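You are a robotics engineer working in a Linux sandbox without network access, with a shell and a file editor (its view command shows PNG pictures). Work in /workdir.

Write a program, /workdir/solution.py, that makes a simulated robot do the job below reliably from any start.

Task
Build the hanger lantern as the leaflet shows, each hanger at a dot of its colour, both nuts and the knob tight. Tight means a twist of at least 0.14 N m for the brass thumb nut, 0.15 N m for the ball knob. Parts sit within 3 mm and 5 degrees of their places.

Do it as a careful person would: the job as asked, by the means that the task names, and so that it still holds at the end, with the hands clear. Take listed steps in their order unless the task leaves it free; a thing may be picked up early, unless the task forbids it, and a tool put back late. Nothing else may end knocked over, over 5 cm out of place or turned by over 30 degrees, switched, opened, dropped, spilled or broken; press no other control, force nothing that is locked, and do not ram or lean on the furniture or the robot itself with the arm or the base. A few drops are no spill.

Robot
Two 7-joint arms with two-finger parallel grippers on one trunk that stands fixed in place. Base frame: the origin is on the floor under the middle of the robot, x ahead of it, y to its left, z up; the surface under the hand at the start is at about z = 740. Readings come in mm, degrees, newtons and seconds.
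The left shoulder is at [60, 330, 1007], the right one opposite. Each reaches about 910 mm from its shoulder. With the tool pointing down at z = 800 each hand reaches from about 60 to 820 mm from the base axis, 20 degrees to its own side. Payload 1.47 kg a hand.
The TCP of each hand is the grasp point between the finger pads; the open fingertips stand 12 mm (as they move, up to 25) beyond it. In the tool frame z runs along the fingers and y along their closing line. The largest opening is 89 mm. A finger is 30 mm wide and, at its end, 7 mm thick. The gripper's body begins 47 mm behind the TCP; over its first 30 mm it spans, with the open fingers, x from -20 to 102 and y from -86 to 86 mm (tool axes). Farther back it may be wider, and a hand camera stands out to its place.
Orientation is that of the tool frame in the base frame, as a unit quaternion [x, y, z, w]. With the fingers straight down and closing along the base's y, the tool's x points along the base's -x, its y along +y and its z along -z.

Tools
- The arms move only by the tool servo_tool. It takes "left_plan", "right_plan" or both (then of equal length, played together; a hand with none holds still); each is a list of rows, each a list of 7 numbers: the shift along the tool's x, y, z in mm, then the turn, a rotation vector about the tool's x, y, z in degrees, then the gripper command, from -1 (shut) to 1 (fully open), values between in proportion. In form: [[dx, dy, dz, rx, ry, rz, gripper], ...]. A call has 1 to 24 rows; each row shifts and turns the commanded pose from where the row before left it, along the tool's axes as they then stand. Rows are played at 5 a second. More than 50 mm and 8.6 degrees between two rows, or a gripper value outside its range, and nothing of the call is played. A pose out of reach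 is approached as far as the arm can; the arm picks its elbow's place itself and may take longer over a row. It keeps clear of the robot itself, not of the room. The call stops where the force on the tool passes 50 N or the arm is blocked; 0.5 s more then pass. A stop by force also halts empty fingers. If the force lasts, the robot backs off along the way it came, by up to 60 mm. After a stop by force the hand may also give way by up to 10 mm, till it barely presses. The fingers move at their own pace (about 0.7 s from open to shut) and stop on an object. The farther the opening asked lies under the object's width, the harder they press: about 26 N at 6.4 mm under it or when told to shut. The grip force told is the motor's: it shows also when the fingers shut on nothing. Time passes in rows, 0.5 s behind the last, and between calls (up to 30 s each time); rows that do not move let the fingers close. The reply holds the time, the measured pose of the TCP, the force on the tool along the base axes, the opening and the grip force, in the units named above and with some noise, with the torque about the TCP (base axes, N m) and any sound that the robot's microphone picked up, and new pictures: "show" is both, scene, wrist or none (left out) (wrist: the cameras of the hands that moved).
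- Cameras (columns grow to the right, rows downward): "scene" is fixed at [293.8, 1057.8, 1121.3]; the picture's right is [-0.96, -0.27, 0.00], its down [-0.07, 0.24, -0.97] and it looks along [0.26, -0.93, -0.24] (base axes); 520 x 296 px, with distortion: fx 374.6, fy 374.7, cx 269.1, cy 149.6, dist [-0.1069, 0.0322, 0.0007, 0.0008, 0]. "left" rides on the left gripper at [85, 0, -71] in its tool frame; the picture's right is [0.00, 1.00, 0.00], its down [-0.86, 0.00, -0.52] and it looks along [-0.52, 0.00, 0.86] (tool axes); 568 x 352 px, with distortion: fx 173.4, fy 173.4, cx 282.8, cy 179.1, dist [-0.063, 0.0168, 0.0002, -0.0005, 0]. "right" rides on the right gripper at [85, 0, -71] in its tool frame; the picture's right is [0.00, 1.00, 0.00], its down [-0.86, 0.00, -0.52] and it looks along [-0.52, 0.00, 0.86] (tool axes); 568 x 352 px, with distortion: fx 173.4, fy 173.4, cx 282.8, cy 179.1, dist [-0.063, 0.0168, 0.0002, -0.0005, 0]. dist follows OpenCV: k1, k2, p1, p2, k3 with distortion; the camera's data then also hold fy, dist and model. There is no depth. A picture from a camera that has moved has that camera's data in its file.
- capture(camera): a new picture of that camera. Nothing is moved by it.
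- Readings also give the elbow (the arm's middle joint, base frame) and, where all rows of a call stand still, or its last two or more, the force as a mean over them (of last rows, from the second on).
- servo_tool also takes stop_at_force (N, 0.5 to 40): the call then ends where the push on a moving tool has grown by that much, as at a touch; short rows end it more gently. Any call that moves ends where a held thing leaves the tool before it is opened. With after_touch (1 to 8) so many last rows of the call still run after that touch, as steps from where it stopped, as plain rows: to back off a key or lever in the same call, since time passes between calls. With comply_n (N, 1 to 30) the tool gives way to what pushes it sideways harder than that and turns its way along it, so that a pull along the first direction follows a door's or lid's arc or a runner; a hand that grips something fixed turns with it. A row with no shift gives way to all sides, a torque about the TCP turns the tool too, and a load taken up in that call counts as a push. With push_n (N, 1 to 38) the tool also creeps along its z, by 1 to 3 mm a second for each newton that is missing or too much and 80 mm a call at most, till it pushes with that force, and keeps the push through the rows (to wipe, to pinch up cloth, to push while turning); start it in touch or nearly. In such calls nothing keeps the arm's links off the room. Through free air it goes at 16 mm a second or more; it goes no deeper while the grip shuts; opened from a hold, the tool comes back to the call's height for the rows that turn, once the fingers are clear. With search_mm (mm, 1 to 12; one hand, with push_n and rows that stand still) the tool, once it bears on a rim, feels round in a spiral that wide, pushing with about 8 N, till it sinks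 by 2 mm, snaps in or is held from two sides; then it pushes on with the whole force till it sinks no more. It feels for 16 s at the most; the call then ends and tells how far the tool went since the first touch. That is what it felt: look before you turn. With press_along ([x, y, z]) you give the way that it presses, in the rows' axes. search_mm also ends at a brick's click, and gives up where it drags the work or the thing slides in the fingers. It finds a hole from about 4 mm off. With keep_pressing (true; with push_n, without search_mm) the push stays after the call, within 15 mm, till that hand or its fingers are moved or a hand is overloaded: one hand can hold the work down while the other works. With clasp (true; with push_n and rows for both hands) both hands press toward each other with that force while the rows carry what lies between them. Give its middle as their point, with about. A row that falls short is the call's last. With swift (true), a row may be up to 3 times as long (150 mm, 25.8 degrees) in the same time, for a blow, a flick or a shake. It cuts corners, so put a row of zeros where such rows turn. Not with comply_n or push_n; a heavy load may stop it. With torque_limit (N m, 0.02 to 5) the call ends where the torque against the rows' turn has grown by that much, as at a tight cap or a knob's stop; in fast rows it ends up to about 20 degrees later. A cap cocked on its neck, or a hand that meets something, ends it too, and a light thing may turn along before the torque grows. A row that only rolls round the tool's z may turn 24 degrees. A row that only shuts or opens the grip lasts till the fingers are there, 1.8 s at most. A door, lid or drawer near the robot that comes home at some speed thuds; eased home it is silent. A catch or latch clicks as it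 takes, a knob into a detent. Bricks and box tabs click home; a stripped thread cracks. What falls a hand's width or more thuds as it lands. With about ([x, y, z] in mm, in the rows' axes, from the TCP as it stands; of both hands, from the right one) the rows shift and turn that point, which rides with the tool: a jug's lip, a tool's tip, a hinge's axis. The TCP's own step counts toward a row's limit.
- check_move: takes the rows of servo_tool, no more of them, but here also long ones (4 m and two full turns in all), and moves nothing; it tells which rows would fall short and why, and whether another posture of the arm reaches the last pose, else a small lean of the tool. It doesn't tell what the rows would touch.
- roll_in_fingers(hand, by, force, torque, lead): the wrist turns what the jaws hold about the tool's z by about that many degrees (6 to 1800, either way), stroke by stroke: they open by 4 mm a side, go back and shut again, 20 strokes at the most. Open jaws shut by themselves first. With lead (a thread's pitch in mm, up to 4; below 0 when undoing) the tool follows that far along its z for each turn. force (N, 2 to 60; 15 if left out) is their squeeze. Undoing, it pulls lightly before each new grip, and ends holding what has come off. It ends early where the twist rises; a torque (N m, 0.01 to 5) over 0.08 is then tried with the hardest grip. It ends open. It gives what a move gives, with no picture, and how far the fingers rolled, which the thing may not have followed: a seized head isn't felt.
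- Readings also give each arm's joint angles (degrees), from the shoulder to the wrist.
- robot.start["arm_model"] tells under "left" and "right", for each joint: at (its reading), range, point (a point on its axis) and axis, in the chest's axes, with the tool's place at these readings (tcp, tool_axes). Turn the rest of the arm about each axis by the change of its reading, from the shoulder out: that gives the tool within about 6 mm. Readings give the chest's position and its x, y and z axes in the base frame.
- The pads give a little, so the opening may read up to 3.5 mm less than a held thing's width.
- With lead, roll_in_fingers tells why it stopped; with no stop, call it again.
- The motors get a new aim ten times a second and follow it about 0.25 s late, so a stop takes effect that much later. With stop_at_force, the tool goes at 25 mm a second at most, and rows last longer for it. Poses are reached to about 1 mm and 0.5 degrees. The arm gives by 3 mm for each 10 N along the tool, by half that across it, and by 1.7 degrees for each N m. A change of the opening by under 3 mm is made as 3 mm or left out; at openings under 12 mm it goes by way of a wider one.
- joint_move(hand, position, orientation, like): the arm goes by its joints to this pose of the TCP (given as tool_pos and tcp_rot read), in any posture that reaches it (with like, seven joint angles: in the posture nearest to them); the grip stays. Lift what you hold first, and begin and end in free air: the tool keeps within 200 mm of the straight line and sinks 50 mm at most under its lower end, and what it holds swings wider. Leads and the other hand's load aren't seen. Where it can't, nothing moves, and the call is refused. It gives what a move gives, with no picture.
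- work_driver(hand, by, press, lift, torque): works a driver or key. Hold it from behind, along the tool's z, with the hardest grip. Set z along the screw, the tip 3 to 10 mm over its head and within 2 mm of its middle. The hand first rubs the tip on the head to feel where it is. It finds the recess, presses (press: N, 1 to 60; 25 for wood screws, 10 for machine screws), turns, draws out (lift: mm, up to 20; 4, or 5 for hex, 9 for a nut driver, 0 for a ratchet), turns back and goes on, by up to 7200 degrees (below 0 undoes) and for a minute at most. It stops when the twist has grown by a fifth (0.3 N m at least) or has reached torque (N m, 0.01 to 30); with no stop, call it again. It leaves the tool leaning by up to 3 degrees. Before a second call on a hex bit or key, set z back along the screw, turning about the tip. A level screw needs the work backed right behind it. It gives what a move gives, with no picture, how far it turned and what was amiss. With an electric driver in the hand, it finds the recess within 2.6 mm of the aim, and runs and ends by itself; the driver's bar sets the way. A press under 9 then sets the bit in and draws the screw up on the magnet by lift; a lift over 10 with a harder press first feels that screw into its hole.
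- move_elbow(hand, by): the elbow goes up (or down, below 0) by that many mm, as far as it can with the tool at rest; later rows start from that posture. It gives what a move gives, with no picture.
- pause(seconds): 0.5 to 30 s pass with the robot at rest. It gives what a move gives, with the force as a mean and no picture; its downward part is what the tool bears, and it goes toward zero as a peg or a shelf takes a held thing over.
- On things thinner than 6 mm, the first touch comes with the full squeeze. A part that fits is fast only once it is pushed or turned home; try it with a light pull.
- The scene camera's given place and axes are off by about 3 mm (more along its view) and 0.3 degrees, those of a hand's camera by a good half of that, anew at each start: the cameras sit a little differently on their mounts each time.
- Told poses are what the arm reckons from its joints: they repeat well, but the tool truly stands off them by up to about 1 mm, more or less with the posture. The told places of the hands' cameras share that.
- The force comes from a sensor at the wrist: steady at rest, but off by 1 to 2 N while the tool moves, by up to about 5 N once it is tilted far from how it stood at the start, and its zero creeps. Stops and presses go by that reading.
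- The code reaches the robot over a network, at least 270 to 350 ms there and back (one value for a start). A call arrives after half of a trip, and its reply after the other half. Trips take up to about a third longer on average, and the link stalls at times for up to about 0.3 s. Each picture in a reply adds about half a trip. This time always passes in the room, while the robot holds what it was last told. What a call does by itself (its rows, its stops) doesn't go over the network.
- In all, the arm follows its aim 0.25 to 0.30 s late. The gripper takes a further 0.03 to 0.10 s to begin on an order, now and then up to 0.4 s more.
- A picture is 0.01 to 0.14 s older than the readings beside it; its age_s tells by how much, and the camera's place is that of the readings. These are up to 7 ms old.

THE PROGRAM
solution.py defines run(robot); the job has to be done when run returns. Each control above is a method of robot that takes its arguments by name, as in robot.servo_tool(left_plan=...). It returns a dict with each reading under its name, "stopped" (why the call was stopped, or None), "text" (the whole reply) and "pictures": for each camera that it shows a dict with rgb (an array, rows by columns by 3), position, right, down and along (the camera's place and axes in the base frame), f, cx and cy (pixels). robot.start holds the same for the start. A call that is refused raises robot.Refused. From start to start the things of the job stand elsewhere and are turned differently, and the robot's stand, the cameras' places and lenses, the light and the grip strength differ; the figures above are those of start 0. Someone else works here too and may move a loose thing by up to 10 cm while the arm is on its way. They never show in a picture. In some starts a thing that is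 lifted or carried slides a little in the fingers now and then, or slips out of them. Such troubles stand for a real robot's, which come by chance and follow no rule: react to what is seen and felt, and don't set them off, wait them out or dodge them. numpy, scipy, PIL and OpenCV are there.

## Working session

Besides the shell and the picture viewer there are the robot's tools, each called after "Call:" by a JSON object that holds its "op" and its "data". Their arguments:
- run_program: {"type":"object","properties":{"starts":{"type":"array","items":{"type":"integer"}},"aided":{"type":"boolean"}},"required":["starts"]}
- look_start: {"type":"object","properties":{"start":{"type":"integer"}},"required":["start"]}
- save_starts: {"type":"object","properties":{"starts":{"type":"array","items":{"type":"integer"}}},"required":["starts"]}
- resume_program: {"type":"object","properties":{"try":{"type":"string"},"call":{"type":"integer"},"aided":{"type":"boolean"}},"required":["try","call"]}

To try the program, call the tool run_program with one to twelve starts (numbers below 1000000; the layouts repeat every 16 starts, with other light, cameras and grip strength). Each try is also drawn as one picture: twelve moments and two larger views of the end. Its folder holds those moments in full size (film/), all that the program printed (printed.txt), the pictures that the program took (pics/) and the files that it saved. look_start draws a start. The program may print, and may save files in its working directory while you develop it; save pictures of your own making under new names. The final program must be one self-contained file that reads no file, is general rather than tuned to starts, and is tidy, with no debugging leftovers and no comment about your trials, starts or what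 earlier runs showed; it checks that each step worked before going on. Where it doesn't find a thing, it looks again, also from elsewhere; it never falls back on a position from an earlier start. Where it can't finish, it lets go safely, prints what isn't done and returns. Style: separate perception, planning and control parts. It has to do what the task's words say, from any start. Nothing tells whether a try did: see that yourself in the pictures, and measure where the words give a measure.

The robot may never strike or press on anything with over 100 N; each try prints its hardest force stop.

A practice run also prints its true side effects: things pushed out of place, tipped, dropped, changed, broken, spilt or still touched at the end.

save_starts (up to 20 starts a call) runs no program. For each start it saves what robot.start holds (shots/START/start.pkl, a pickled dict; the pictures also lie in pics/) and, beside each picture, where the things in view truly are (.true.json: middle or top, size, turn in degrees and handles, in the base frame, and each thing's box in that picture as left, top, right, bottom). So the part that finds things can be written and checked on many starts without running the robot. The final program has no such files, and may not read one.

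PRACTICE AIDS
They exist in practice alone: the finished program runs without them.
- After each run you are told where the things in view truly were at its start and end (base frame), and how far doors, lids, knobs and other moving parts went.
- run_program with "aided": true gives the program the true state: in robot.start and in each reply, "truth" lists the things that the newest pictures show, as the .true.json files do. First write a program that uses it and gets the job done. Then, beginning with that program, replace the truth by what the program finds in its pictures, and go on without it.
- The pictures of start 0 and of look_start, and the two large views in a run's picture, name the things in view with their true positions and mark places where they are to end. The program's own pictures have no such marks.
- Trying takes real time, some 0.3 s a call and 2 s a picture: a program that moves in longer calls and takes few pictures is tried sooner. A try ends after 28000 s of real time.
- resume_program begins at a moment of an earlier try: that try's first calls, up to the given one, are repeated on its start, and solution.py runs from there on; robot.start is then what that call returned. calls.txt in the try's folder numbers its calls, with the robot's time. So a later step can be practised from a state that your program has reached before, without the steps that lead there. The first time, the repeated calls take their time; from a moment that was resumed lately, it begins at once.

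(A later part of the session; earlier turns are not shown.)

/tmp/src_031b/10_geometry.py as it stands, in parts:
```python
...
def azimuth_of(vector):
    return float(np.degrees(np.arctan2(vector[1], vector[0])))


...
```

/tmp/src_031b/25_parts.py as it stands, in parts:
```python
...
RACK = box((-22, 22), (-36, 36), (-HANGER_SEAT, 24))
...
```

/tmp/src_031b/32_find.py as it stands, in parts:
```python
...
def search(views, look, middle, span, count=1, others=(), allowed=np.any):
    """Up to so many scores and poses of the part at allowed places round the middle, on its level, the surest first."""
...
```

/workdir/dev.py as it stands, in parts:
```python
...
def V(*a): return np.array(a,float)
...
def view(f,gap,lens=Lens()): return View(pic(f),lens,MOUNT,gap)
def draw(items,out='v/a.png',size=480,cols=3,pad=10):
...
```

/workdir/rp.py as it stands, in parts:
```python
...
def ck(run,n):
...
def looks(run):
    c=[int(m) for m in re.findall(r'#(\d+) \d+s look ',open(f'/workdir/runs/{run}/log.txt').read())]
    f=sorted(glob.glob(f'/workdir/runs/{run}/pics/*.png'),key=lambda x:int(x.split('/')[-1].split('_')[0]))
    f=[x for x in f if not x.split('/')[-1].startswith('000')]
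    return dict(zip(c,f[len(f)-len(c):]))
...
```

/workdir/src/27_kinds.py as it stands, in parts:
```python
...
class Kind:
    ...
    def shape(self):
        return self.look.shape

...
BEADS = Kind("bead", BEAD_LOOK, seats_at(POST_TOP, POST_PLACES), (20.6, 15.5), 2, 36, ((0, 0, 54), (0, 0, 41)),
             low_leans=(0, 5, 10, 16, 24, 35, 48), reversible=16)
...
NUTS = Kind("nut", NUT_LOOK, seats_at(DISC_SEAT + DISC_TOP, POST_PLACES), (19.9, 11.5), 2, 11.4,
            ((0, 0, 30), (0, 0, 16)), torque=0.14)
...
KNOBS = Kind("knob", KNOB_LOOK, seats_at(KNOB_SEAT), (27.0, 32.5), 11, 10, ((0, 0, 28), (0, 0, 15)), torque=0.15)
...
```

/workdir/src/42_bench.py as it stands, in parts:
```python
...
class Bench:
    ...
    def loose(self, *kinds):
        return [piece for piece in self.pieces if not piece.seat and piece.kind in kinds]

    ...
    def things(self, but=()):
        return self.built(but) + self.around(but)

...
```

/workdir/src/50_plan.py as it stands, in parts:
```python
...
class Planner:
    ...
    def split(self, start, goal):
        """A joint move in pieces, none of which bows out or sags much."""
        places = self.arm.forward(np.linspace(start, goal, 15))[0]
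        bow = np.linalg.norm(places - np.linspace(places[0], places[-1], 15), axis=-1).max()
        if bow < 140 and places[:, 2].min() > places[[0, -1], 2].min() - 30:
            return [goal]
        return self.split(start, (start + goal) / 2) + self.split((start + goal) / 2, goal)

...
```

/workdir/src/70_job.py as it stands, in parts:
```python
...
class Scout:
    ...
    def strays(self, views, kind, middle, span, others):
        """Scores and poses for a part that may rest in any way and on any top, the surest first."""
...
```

```bash
cd /workdir && cat src/20_solids.py | sed -n 60,134p; cat t38.py | head -40
```

```text
def ring(radius, z, at=(0, 0), step=4.0):
    """Edge marks round a level circle. A mark is a point and the edge's direction there."""
    angles = np.linspace(0, 2 * np.pi, int(np.clip(2 * np.pi * radius / step, 10, 64)), endpoint=False)
    out = np.stack([np.cos(angles), np.sin(angles), 0 * angles], -1)
    return np.stack([radius * out + [*at, z], np.cross(Z, out)], 1)


def lines(*corners, step=4.0):
    """Edge marks along straight lines from corner to corner."""
    marks = []
    for a, b in zip(np.array(corners[:-1], float), np.array(corners[1:], float)):
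        count = int(np.clip(np.linalg.norm(b - a) / step, 1, 10))
        marks += [(a + (b - a) * (i + 1) / (count + 1), unit(b - a)) for i in range(count)]
    return np.array(marks)


def carried(marks, pose):
    return np.stack([pose @ marks[:, 0], marks[:, 1] @ pose.R.T], 1)


@dataclass(frozen=True, eq=False)
class Shape:
    """What a thing looks like and the room it takes, in its own frame.

    Sharp edges are listed. The flanks of posts, the rims of balls (radius, height, from and to which height) and
    the mouths of a bore (radius, height, facing up or down) follow from where the eye is.
    """

    edges: tuple = ()
    posts: tuple = ()
    balls: tuple = ()
    mouths: tuple = ()
    bulk: tuple = ()

    @property
    def solids(self):
        return [*self.posts, *self.bulk]

    @property
    def middle(self):
        return max(self.solids, key=lambda solid: solid.half[0]).pose.p

    def outline(self, eye):
        """The edge marks that the thing itself doesn't hide from the eye."""
        marks = list(self.edges)
        for post in self.posts:
            away = flat(eye - post.pose.p)
            share = post.half[0] / (np.linalg.norm(away) + 1e-9)
            for side in (-1, 1) if share < 0.7 else ():
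                flank = post.pose.p + post.half[0] * heading(azimuth_of(away) + side * np.degrees(np.arccos(share)))
                marks.append(lines(flank - post.half[2] * Z, flank + post.half[2] * Z))
        for radius, z, (low, high) in self.balls:
            toward = unit(eye - z * Z)
            share = radius / np.linalg.norm(eye - z * Z)
            facing = Pose(z * Z + share * radius * toward, pointing(toward))
            rim = carried(ring(radius * np.sqrt(1 - share ** 2), 0, step=2.5), facing)
            marks.append(rim[(rim[:, 0, 2] > low) & (rim[:, 0, 2] < high)])
        marks += [ring(radius, z, step=1.5) for radius, z, way in self.mouths if way * unit(eye - z * Z)[2] > 0.25]
        marks = np.concatenate(marks)
        return marks[~hidden(eye, marks[:, 0], self.solids, -0.4)]


def lowest(solids, pose):
    """The height of the solids' lowest point when they are carried to the pose."""
    return min(solid.at(pose).skin(4)[:, 2].min() for solid in solids)


def overlap(shape, pose, other):
    """How deep two things of this shape reach into each other at these poses."""
    skin = other.inv @ pose @ np.concatenate([solid.skin(8) for solid in shape.solids])
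    return -min(solid.distance(skin).min() for solid in shape.solids)


def hidden(eye, points, solids, grown):
    return np.any([np.zeros(points.shape[:-1], bool)] + [solid.hides(eye, points, grown) for solid in solids], 0)
from t37 import *
C=[(r,n,KNOBS,xy) for r,n,xy in KN]+[('028_start37',(193,195),KNOBS,(599,255)),('028_start42',(249,251),KNOBS,(600,190)),('028_start37',(122,124),NUTS,(524,201)),('028_start37',(102,104),NUTS,(510,290)),('028_start34',(103,106),NUTS,(543,186)),('028_start39',(145,148),NUTS,(552,272)),('029_start34',(184,186),NUTS,(617,9))]
D=[]
for r,n,k,xy in C:
    j,vs=views_of(r,n);b=j.bench
    near=[p for p in b.loose(k) if np.linalg.norm(p.pose.p[:2]-xy)<60 or k is KNOBS];oth=b.things([RACK,*near])
    t=time.time();f=j.scout.strays(vs,k,V(*xy,749),140 if n[0]==249 else 30,oth);print(r,n,f'{time.time()-t:.1f}s',[(round(float(s),2),ps(p)) for s,p in f])
    if f: D+=[(v,[(k.shape,f[0][1],())]) for v in vs]
draw(D,size=160,cols=8)
```

```bash
cd /workdir && cat t37.py | head -20; cat > t55.py <<'E'
"all stray inspections of a kind in recent runs, re-searched"
from rp import *
import time
def cases(name,runs):
    for r in runs:
        txt=open(f'runs/{r}/log.txt').read().split('\n');L=looks(r);cks=sorted(int(re.search(r'ck_(\d+)',f)[1]) for f in glob.glob(f'runs/{r}/ck_*.pkl'))
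        for i,l in enumerate(txt):
            m=re.match(rf' - #(\d+) \d+s inspect {name} .* True',l)
            if not m: continue
            ns=[];gap=0
            for k in txt[i+1:i+30]:
                g=re.search(r' gap([\d.]+)',k)
                if g: gap=float(g[1])
                q=re.search(r'#(\d+) \d+s look (\w+)',k)
                if q: ns.append(int(q[1]));side=q[2]
                s=re.search(r'SEARCH \w+ \d+ \d+ \[(.*?)\]',k)
                if s: break
            if len(ns)<2 or not s: continue
            j=ck(r,max(c for c in cks if c<=int(m[1])));h=getattr(j,side)
            yield r,ns,j,[view(L[n],gap,h.lens) for n in ns],V(*map(float,s[1].split()))
RUNS=sorted(x.split('/')[1] for x in glob.glob('runs/03[0-9]_start*'))
if __name__=='__main__':
    k={'knob':KNOBS,'nut':NUTS,'bead':BEADS}[sys.argv[1]];D=[]
    for r,ns,j,vs,mid in cases(sys.argv[1],RUNS):
        b=j.bench;oth=b.things([RACK,*[p for p in b.loose(k) if p.stray or k is KNOBS]]+[p for p in b.pieces if p.kind is KNOBS and k is KNOBS])
        f=j.scout.strays(vs,k,mid,30,oth) or j.scout.strays(vs,k,mid,140,oth)
        print(r[-2:],ns,[(round(float(s),2),(p@k.shape.middle).round(1).tolist(),round(azimuth_of(p.R[:,2])),round(p.tilt)) for s,p in f[:2]],flush=True)
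        if f: D+=[(v,[(k.shape,f[0][1],())]) for v in vs]
    draw(D,size=128,cols=10)
E
python t55.py knob
```

```text
from rp import *
def views_of(run,ns):
    L=looks(run);T=open(f'runs/{run}/log.txt').read();out=[]
    j=ck(run,max(int(f.split('_')[-1][:-4]) for f in glob.glob(f'runs/{run}/ck_*.pkl') if int(f.split('_')[-1][:-4])<ns[0]))
    for n in ns:
        m=re.search(rf'#{n} \d+s look (\w+)',T);g=re.findall(rf' {m[1][0]} p\[.*gap([\d.]+)',T[:m.start()])[-1]
        out.append(view(L[n],float(g),getattr(j,m[1]).lens))
    return j,out
KN=[('028_start34',(157,160),(684,191)),('028_start37',(215,217),(613,299)),('028_start39',(210,212),(570,286)),('028_start42',(254,257),(684,211))]
if __name__=='__main__':
  def make(D): return Shape((ring(D['rc'],D['z0'],step=2),),(drum(D['rc'],D['z0'],D['zc']),),((D['R'],19,(9,40)),),((D['rb'],D['z0'],-1),),bulk=(drum(6,7,30),drum(11,11,27)))
  D=dict(rc=7.8,z0=0,zc=7,R=13.6,rb=3);S=make(D);cases=[]
  for run,ns,xy in KN:
    j,vs=views_of(run,ns);ball=fit(vs,Shape(balls=((13.6,0,(-40,40)),)),upright([*xy,762.6]),(3,3,3,.01,.01,.01))
    c=[lying(a,0,19,t)+ball.p for t in range(66,181,6) for a in range(0,360,6)]
    best=max(c,key=lambda p:support(vs,S,p));print(ball.p,j.bench.site.p[2],ps(best),support(vs,S,best));cases.append([vs,best,(2,2,2,5,5,5),()])
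  S,P=dimfit(make,D,cases)
  for c,p in zip(cases,P): print(ps(p),support(c[0],S,p))
  j,vs=views_of('028_start37',(122,124));c=[lying(a,9.9,6)+V(524+dx,201+dy,749) for a in range(0,360,8) for dx in (-2,0,2) for dy in (-2,0,2)]
  b=fit(vs,NUT,max(c,key=lambda p:support(vs,NUT,p)),(2,2,2,5,5,5));lk=FALLEN_LOOKS[NUT_LOOK];print(ps(b),[support([v],NUT,b) for v in vs],paint_share(vs,b@lk.spots,'brass'))
59 [619, 622] [(0.46, [680.8, 229.4, 763.3], -105, 81)]
59 [624, 626] [(0.48, [680.4, 229.9, 763.8], -108, 67)]
59 [628, 630] [(0.43, [680.5, 229.4, 763.4], -105, 67)]
59 [683, 688] []
59 [699, 702] [(0.43, [680.6, 229.2, 762.9], -103, 73)]
59 [704, 706] [(0.45, [680.5, 229.1, 763.5], -108, 71)]
59 [708, 710] [(0.46, [680.6, 229.9, 763.7], -108, 67)]
59 [764, 766] []
59 [776, 779] [(0.44, [680.7, 228.9, 762.7], -103, 81)]
59 [781, 784] [(0.44, [680.5, 229.2, 763.1], -105, 78)]
59 [787, 789] [(0.46, [680.6, 229.3, 763.6], -105, 83)]
59 [844, 848] []
59 [858, 862] [(0.43, [680.7, 229.3, 763.0], -105, 79)]
59 [865, 867] [(0.45, [680.7, 229.3, 763.1], -105, 75)]
59 [869, 871] [(0.46, [680.5, 229.3, 763.5], -106, 74)]
59 [930, 932] [(0.45, [680.6, 229.8, 763.7], -108, 66)]
67 [642, 644] [(0.36, [475.7, 78.3, 760.7], -43, 143)]
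67 [647, 650] [(0.56, [476.1, 77.7, 762.5], -43, 137)]
67 [664, 666] [(0.45, [397.8, 120.1, 763.6], -33, 82)]
67 [686, 688] [(0.56, [420.4, 127.6, 767.9], 105, 6)]
68 [865, 867] [(0.55, [694.8, 273.6, 768.5], -59, 3)]
68 [886, 888] [(0.42, [695.7, 274.0, 768.2], -68, 71)]
68 [905, 908] [(0.49, [570.7, 328.9, 767.6], -3, 61)]
68 [924, 926] [(0.51, [686.4, 376.3, 763.2], -58, 81)]
68 [943, 945] [(0.51, [738.1, 259.2, 768.5], 177, 64)]
68 [963, 965] [(0.46, [693.4, 366.5, 768.1], -87, 68)]
68 [979, 981] [(0.48, [702.7, 369.2, 762.8], -119, 78)]
68 [983, 985] [(0.4, [702.4, 369.1, 762.6], -141, 96)]
68 [1003, 1005] [(0.46, [597.4, 273.1, 762.6], -157, 65)]
68 [1007, 1010] [(0.47, [597.6, 273.2, 763.0], -144, 77)]
68 [1027, 1030] [(0.52, [568.2, 329.9, 763.2], -135, 80)]
68 [1048, 1050] [(0.51, [701.7, 358.1, 768.4], 148, 64)]
68 [1067, 1069] [(0.51, [691.2, 371.3, 762.9], -153, 86)]
68 [1092, 1094] [(0.52, [583.8, 334.7, 768.5], 47, 63)]
74 [585, 587] [(0.54, [512.1, 143.1, 761.0], -139, 180)]
74 [604, 607] [(0.51, [446.3, 167.1, 763.1], -177, 83)]
74 [624, 626] [(0.56, [430.2, 149.6, 767.7], 155, 5)]
75 [794, 796] [(0.56, [699.9, 305.1, 769.1], 160, 1)]
75 [812, 814] [(0.56, [698.4, 305.1, 767.8], -174, 1)]
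77 [812, 814] [(0.56, [698.1, 303.7, 768.2], -137, 0)]
77 [830, 832] [(0.65, [718.0, 346.7, 761.9], 50, 179)]
77 [834, 836] [(0.6, [718.1, 346.8, 761.4], 48, 180)]
77 [852, 855] [(0.5, [555.4, 308.6, 763.3], -119, 83)]
77 [873, 875] [(0.54, [537.1, 206.7, 768.4], 58, 4)]
```

```bash
cd /workdir && for r in $(ls runs | grep "^03[0-2]"); do awk -v r=$r '/== .*add/{k=($5=="knob")} k&&/ bring/{s=r; on=1} on&&/hold \[/{l=$0; sub(/.*hold /,"",l); sub(/ world.*/,"",l); gsub(/ +/," ",l); gsub(/\[ /,"[",l); last=l; if(h) s=s" {"l"}"} on&&/HEIGHT/{if(!h) s=s" {"last"}"; h=1; s=s" H"$2} on&&/confirm|Trying|put_back/{print s; on=0; h=0}' runs/$r/log.txt; done | sed 's/_start/:/; s/rot //g' | cut -c1-230
```

```text
030:50 {[-2.2 -0.1 37. ] d [0.4 -0.1 0.1] [0.1 0.1 0. ] sup 0.30} H8.4 {[-2.6 -0. 37.6] d [-0.5 0. 2.2] [-0. 0.7 -0. ] sup 0.36} H6.9
030:53 {[-0.1 -0.1 36.2] d [-0.4 -0.1 -0. ] [0. 0.2 -0. ] sup 0.26} H8.1 {[1. -0.1 34.5] d [1.1 -0. 0.3] [-0. 0.1 0. ] sup 0.17} H8.3 {[1.3 0. 34.5] d [1.4 0.1 0.3] [-0.1 0.4 -0. ] sup 0.23} H9.8 {[1.4 -0.1 34.6] d [1.5 -0.1 0.4] 
030:54 {[-14.3 -0.1 37.7] d [0.2 -0.1 0.1] [0. -0. 0.] sup 0.30} H10.8 {[-14.7 -0.1 38.3] d [-0.1 0. -0.1] [-0. -0. -0.] sup 0.31} H6.0
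030:61 {[-6.3 -0. 38. ] d [0.2 -0. 0. ] [0. 0.1 0. ] sup 0.33} H10.6 {[-6.8 0. 38.5] d [-0.4 0. -0.1] [-0. 0.2 -0. ] sup 0.35} H8.8 {[-6.7 -0.1 38.4] d [-0.3 -0.1 -0.2] [0. 0.4 0. ] sup 0.36} H6.7
031:17 {[0.3 -0. 35.9] d [0.1 -0. -0.1] [0. 0. -0.] sup 0.27} H8.8 {[1.2 0.1 34.9] d [0.9 0.1 0.3] [-0. -0. 0.] sup 0.25} H6.3
031:25 {[0.5 0. 36.4] d [0.4 0. 0.1] [-0. -0.2 -0. ] sup 0.24} H8.5 {[1.5 0. 35.1] d [1. -0. 0.2] [-0. 0.1 -0. ] sup 0.22} H8.9 {[1.8 0.1 35.2] d [1.3 0. 0.3] [-0. 0.2 -0. ] sup 0.25} H9.5 {[1.6 0. 35.1] d [1.1 -0. 0.2] [0. 0.2 0.
031:52 {[-14.4 -0. 38.2] d [0.1 -0. 0. ] [0. -0. 0.] sup 0.34} H10.0 {[-14.4 -0. 38.2] d [-0. 0. -0.] [-0. -0. -0.] sup 0.35} H6.1
031:56 {[0.9 -0.1 36. ] d [0.5 -0.1 0. ] [0.1 0.3 0. ] sup 0.22} H8.0 {[2.2 -0.1 34.2] d [1.3 -0.1 0.2] [0. -0. -0.] sup 0.20} H10.0 {[2.3 -0.1 34.3] d [1.4 -0. 0.3] [0. -0. -0.] sup 0.20} H9.9 {[2.1 -0.1 34.2] d [1.3 -0. 0.2] [0.
031:58 {[-2.7 -0. 37.2] d [0.2 -0. 0. ] [0. 0.2 0. ] sup 0.27} H8.6 {[-1.5 -0.1 36.2] d [1. -0. 0.4] [0. 0.2 0. ] sup 0.23} H5.9
031:60 {[-14.1 -0. 37.8] d [0.2 -0. 0.1] [0. 0. 0.] sup 0.31} H10.4 {[-14.5 -0. 38.1] d [-0.2 -0. -0.1] [0. -0. 0.] sup 0.33} H5.7
031:63 {[-2.7 -0.1 37. ] d [0.4 -0.1 0. ] [0.1 0.2 0. ] sup 0.25} H9.4 {[-2.4 -0. 36.6] d [0.2 0. 0.2] [-0. -0. -0.] sup 0.23} H9.6 {[-2.2 -0.1 36.6] d [0.4 -0. 0.1] [0. 0.3 0. ] sup 0.22} H10.1 {[-2.1 -0. 36.6] d [0.5 0. 0.1] [0.
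032:64 {[-5.6 0. 37.9] d [0. 0. -0.] [-0. 0.5 -0. ] sup 0.29} H9.6 {[-5.4 -0. 37.5] d [0.1 -0. 0.1] [0. -0.1 0. ] sup 0.26} H6.1
032:66 {[-3.4 -0.1 37.1] d [0.4 -0.1 0.1] [0.1 0. 0. ] sup 0.34} H9.2 {[-2.6 0. 36.5] d [0.7 0.1 0.2] [-0. 0.1 -0. ] sup 0.33} H6.3
032:67 {[0.2 -0. 35.8] d [0.3 -0. -0.1] [0. 0.4 0. ] sup 0.30} H14.7 {[-1.9 0. 43. ] d [-2.1 0. 2.5] [-0. -3.5 0. ] sup 0.26} H7.8 {[-1.5 0. 43. ] d [0.3 0. -0.1] [-0. 0.1 -0. ] sup 0.28} H7.2
032:67 {[-0.8 0. 36. ] d [-0.8 0. -0.1] [-0. -0.1 -0. ] sup 0.32} H8.1 {[-2.4 -0. 36.5] d [-1.6 -0. 2.3] [0. -3.3 0. ] sup 0.34} H3.3
032:70 {[-14.8 0. 37.4] d [-0.3 0. -0.2] [-0. -0.1 -0. ] sup 0.32} H10.4 {[-15. 0. 37.6] d [-0.1 0. -0.1] [-0. -0. -0.] sup 0.33} H6.1
032:72 {[-0.2 0.1 35.9] d [-0.3 0.1 -0. ] [-0. 0.1 0. ] sup 0.23} H8.7 {[0.7 0.1 34.9] d [0.9 0. 0.2] [0. -0. -0.] sup 0.25} H5.6
032:74 {[-2.9 -0. 36.8] d [0.3 -0. 0.1] [0. 0.1 0. ] sup 0.27} H9.2 {[-2.3 -0. 36.2] d [0.5 0. 0.3] [-0. 0.1 -0. ] sup 0.27} H6.8
032:75 {[-6.7 -0. 37.3] d [-0.6 -0. -0.1] [0. -0.1 0. ] sup 0.34} H9.7 {[-6.3 0. 37.2] d [0.4 0.1 0.2] [-0.1 0.2 -0. ] sup 0.35} H5.8
032:77 {[-9.8 0. 37.7] d [0.6 0. 0.1] [-0. 0.3 -0. ] sup 0.39} H10.7 {[-10.4 0.1 38.1] d [-0.4 0.1 -0.2] [-0.1 0. -0. ] sup 0.41} H10.6 {[-10.4 0.1 38.1] d [-0.4 0.1 -0.2] [-0. 0.2 -0. ] sup 0.38} H10.5 {[-10.3 0.1 38.1] d [-0.3 0
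032:78 {[0.2 -0. 36. ] d [-0.1 -0. 0. ] [0.1 -0.1 0. ] sup 0.26} H7.9 {[-0.4 -0. 36.2] d [-0.6 -0. 2.4] [0. -1. 0.] sup 0.27} H4.2
032:79 {[-1.9 -0. 36.8] d [0.9 -0. 0.2] [-0. 0.3 0. ] sup 0.34} H9.3 {[-1.5 0. 36.2] d [0.4 0. 0.2] [-0. -0.1 -0. ] sup 0.34} H9.7 {[-1.6 -0. 36.3] d [0.3 0. 0.2] [0. -0.1 0. ] sup 0.28} H9.6 {[-1.4 -0. 36.2] d [0.5 0. 0.2] [0. 0.
```

```bash
cd /workdir && cat > hs.py <<'E'
import sys,re,glob
name=sys.argv[1]
for r in sorted(glob.glob('runs/'+sys.argv[2])):
    on=False;kind=None
    for l in open(r+'/log.txt'):
        m=re.match(r'== #\d+ \d+s add (.*)',l)
        if m: kind=m[1]
        if kind and name in kind and re.search(r's bring',l): on=True;s='';last=''
        if not on: continue
        m=re.search(r'PLAN \w+ az\S+ l(\S+)',l)
        if m: s+=f'l{m[1]}'
        m=re.search(r'hold \[.*?\] d \[(.*?)\]',l)
        if m: d=list(map(float,m[1].split()));last=f'({d[0]:.1f},{d[2]:.1f})'
        m=re.search(r'HEIGHT (\S+)',l)
        if m: s+=f' {last}{m[1]}';last=''
        if re.search('confirm|Trying|put_back',l): print(r[5:8]+':'+r[14:],s,'' if 'confirm' in l else l.strip()[:50]);on=False
E
python hs.py knob '03[0-2]*' | cut -c1-150; python hs.py nut '03[12]*' | cut -c1-150
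```

```text
030:50 l5 (0.4,0.1)8.4 (-0.5,2.2)6.9 
030:53 l0 (-0.4,-0.0)8.1 (1.1,0.3)8.3 (1.4,0.3)9.8 (1.5,0.4)6.0 
030:54 l24 (0.2,0.1)10.8 (-0.1,-0.1)6.0 
030:61 l10 (0.2,0.0)10.6 (-0.4,-0.1)8.8 (-0.3,-0.2)6.7 
031:17 l-0 (0.1,-0.1)8.8 (0.9,0.3)6.3 
031:25 l-0 (0.4,0.1)8.5 (1.0,0.2)8.9 (1.3,0.3)9.5 (1.1,0.2)5.4 
031:52 l24 (0.1,0.0)10.0 (-0.0,-0.0)6.1 
031:56 l0 (0.5,0.0)8.0 (1.3,0.2)10.0 (1.4,0.3)9.9 (1.3,0.2)5.7 
031:58 l4 (0.2,0.0)8.6 (1.0,0.4)5.9 
031:60 l24 (0.2,0.1)10.4 (-0.2,-0.1)5.7 
031:63 l5 (0.4,0.0)9.4 (0.2,0.2)9.6 (0.4,0.1)10.1 (0.5,0.1)6.5 
032:64 l10 (0.0,-0.0)9.6 (0.1,0.1)6.1 
032:66 l5 (0.4,0.1)9.2 (0.7,0.2)6.3 
032:67 l-0 (0.3,-0.1)14.7 (-2.1,2.5)7.8 (0.3,-0.1)7.2 
032:67 l0 (-0.8,-0.1)8.1 (-1.6,2.3)3.3 
032:70 l24 (-0.3,-0.2)10.4 (-0.1,-0.1)6.1 
032:72 l-0 (-0.3,-0.0)8.7 (0.9,0.2)5.6 
032:74 l5 (0.3,0.1)9.2 (0.5,0.3)6.8 
032:75 l10 (-0.6,-0.1)9.7 (0.4,0.2)5.8 
032:77 l16 (0.6,0.1)10.7 (-0.4,-0.2)10.6 (-0.4,-0.2)10.5 (-0.3,-0.2)6.3 
032:78 l-0 (-0.1,0.0)7.9 (-0.6,2.4)4.2 
032:79 l5 (0.9,0.2)9.3 (0.4,0.2)9.7 (0.3,0.2)9.6 (0.5,0.2)5.7 
031:17 l-0 (-0.4,-0.1)11.2 (0.1,0.0)6.2 
031:17 l0 (-0.4,-0.1)11.1 (0.2,-0.0)6.5 
031:25 l-0 (0.2,0.1)11.0 (0.3,0.1)6.3 
031:25 l0 (0.3,0.1)11.4 (0.0,0.0)6.2 
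031:52 l10 (-0.5,-0.1)9.7 (0.9,0.3)6.5 
031:52 l-0 (-0.3,-0.1)10.8 (0.5,0.1)6.4 
031:56 l-0 (0.6,0.1)11.2 (0.1,0.0)5.9 
031:56 l-0 (0.0,-0.0)11.0 (0.3,0.1)6.2 
031:58 l5 (0.7,0.1)10.6 (0.5,0.2)6.3 
031:58 l-0 (0.0,-0.1)10.6 (0.6,0.1)6.3 
031:59 l10 (0.1,0.1)11.4 (-0.0,0.0)6.1 
031:59 l-0 (-0.3,-0.1)11.6 (-0.2,-0.0)6.3 
031:60 l-0 (-0.5,-0.1)11.3 (-0.0,-0.0)6.2 
031:60 l-0 (0.3,0.0)11.0 (0.3,0.0)6.5 
031:63 l5 (-0.1,0.0)10.8 (0.4,0.1)5.7 
031:63 l-0 (-0.1,0.0)10.8 (0.5,0.1)6.1 
032:64 l-0 (-0.0,0.1)11.1 (0.2,0.1)6.2 
032:64 l0 (-0.4,0.0)11.0 (0.2,0.1)6.2 
032:66 l-0 (0.1,0.1)11.2 (0.1,0.1)6.3 
032:66 l-0 (1.2,0.2)12.5 (-0.8,-0.1)6.6 
032:67 l0 Trying again, as the nut slipped out of the finger
032:67 l0 (0.3,0.0)11.8 (-0.3,-0.0)6.5 
032:67 l-0 (0.5,0.1)11.1 (0.3,0.0)6.5 
032:68 l10 (0.6,0.3)12.8 (-0.9,-0.2)6.1 
032:68 l-0 (-0.7,-0.2)9.7 (1.3,0.2)6.3 
032:70 l34 (0.1,0.2)10.9 (0.0,0.1)6.1 
032:70 l10 (-0.2,-0.1)10.9 (0.2,0.1)6.2 
032:72 l0 (-0.3,-0.1)10.6 (0.6,0.1)6.2 
032:72 l0 (-0.2,-0.1)10.7 (0.5,0.0)6.0 
032:74 l5 (0.1,0.1)11.2 (0.2,0.1)6.1 
032:74 l-0 (-0.1,0.0)10.9 (0.3,0.1)6.2 
032:75 l5 (0.2,0.1)11.1 (0.2,0.1)6.1 
032:75 l-0 (0.0,-0.0)11.2 (0.2,0.0)6.3 
032:77 l5 (0.1,-0.1)11.2 (0.2,-0.0)6.4 
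032:77 l-0 (0.0,-0.0)11.0 (0.3,0.0)6.2 
032:78 l-0 (-0.1,0.1)10.9 (0.3,0.2)6.5 
032:78 l-0 (-0.1,-0.0)10.9 (0.3,0.1)6.0 
032:79 l5 (0.5,0.0)11.1 (0.2,-0.0)6.7 
032:79 l-0 (0.4,0.1)10.7 (0.5,0.1)6.0 
```

```bash
cd /workdir && ls src && wc -l src/*.py && cat b.sh
```

```text
10_geometry.py
20_solids.py
25_parts.py
27_kinds.py
30_vision.py
32_find.py
34_track.py
40_kin.py
42_bench.py
50_plan.py
60_hand.py
70_job.py
   115 src/10_geometry.py
   134 src/20_solids.py
   116 src/25_parts.py
   157 src/27_kinds.py
   188 src/30_vision.py
   157 src/32_find.py
    63 src/34_track.py
    76 src/40_kin.py
   207 src/42_bench.py
   352 src/50_plan.py
   198 src/60_hand.py
   562 src/70_job.py
  2325 total
#!/bin/bash
# b.sh final | b.sh dev [stop-expression] [resume-checkpoint]
cd /workdir; cat src/*.py > solution.py
if [ "$1" = dev ]; then
  cat exp/trace.py >> solution.py
  echo "STOP = ${2:-None}" >> solution.py
  echo "RESUME = '/workdir/runs/$3'" >> solution.py
  [ -f exp/patch.py ] && cat exp/patch.py >> solution.py
fi
python -c "exec(open('solution.py').read())" && wc -l solution.py
```

```bash
cd /workdir && cat src/0*.py | head -520
```

```text
cat: 'src/0*.py': No such file or directory
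```

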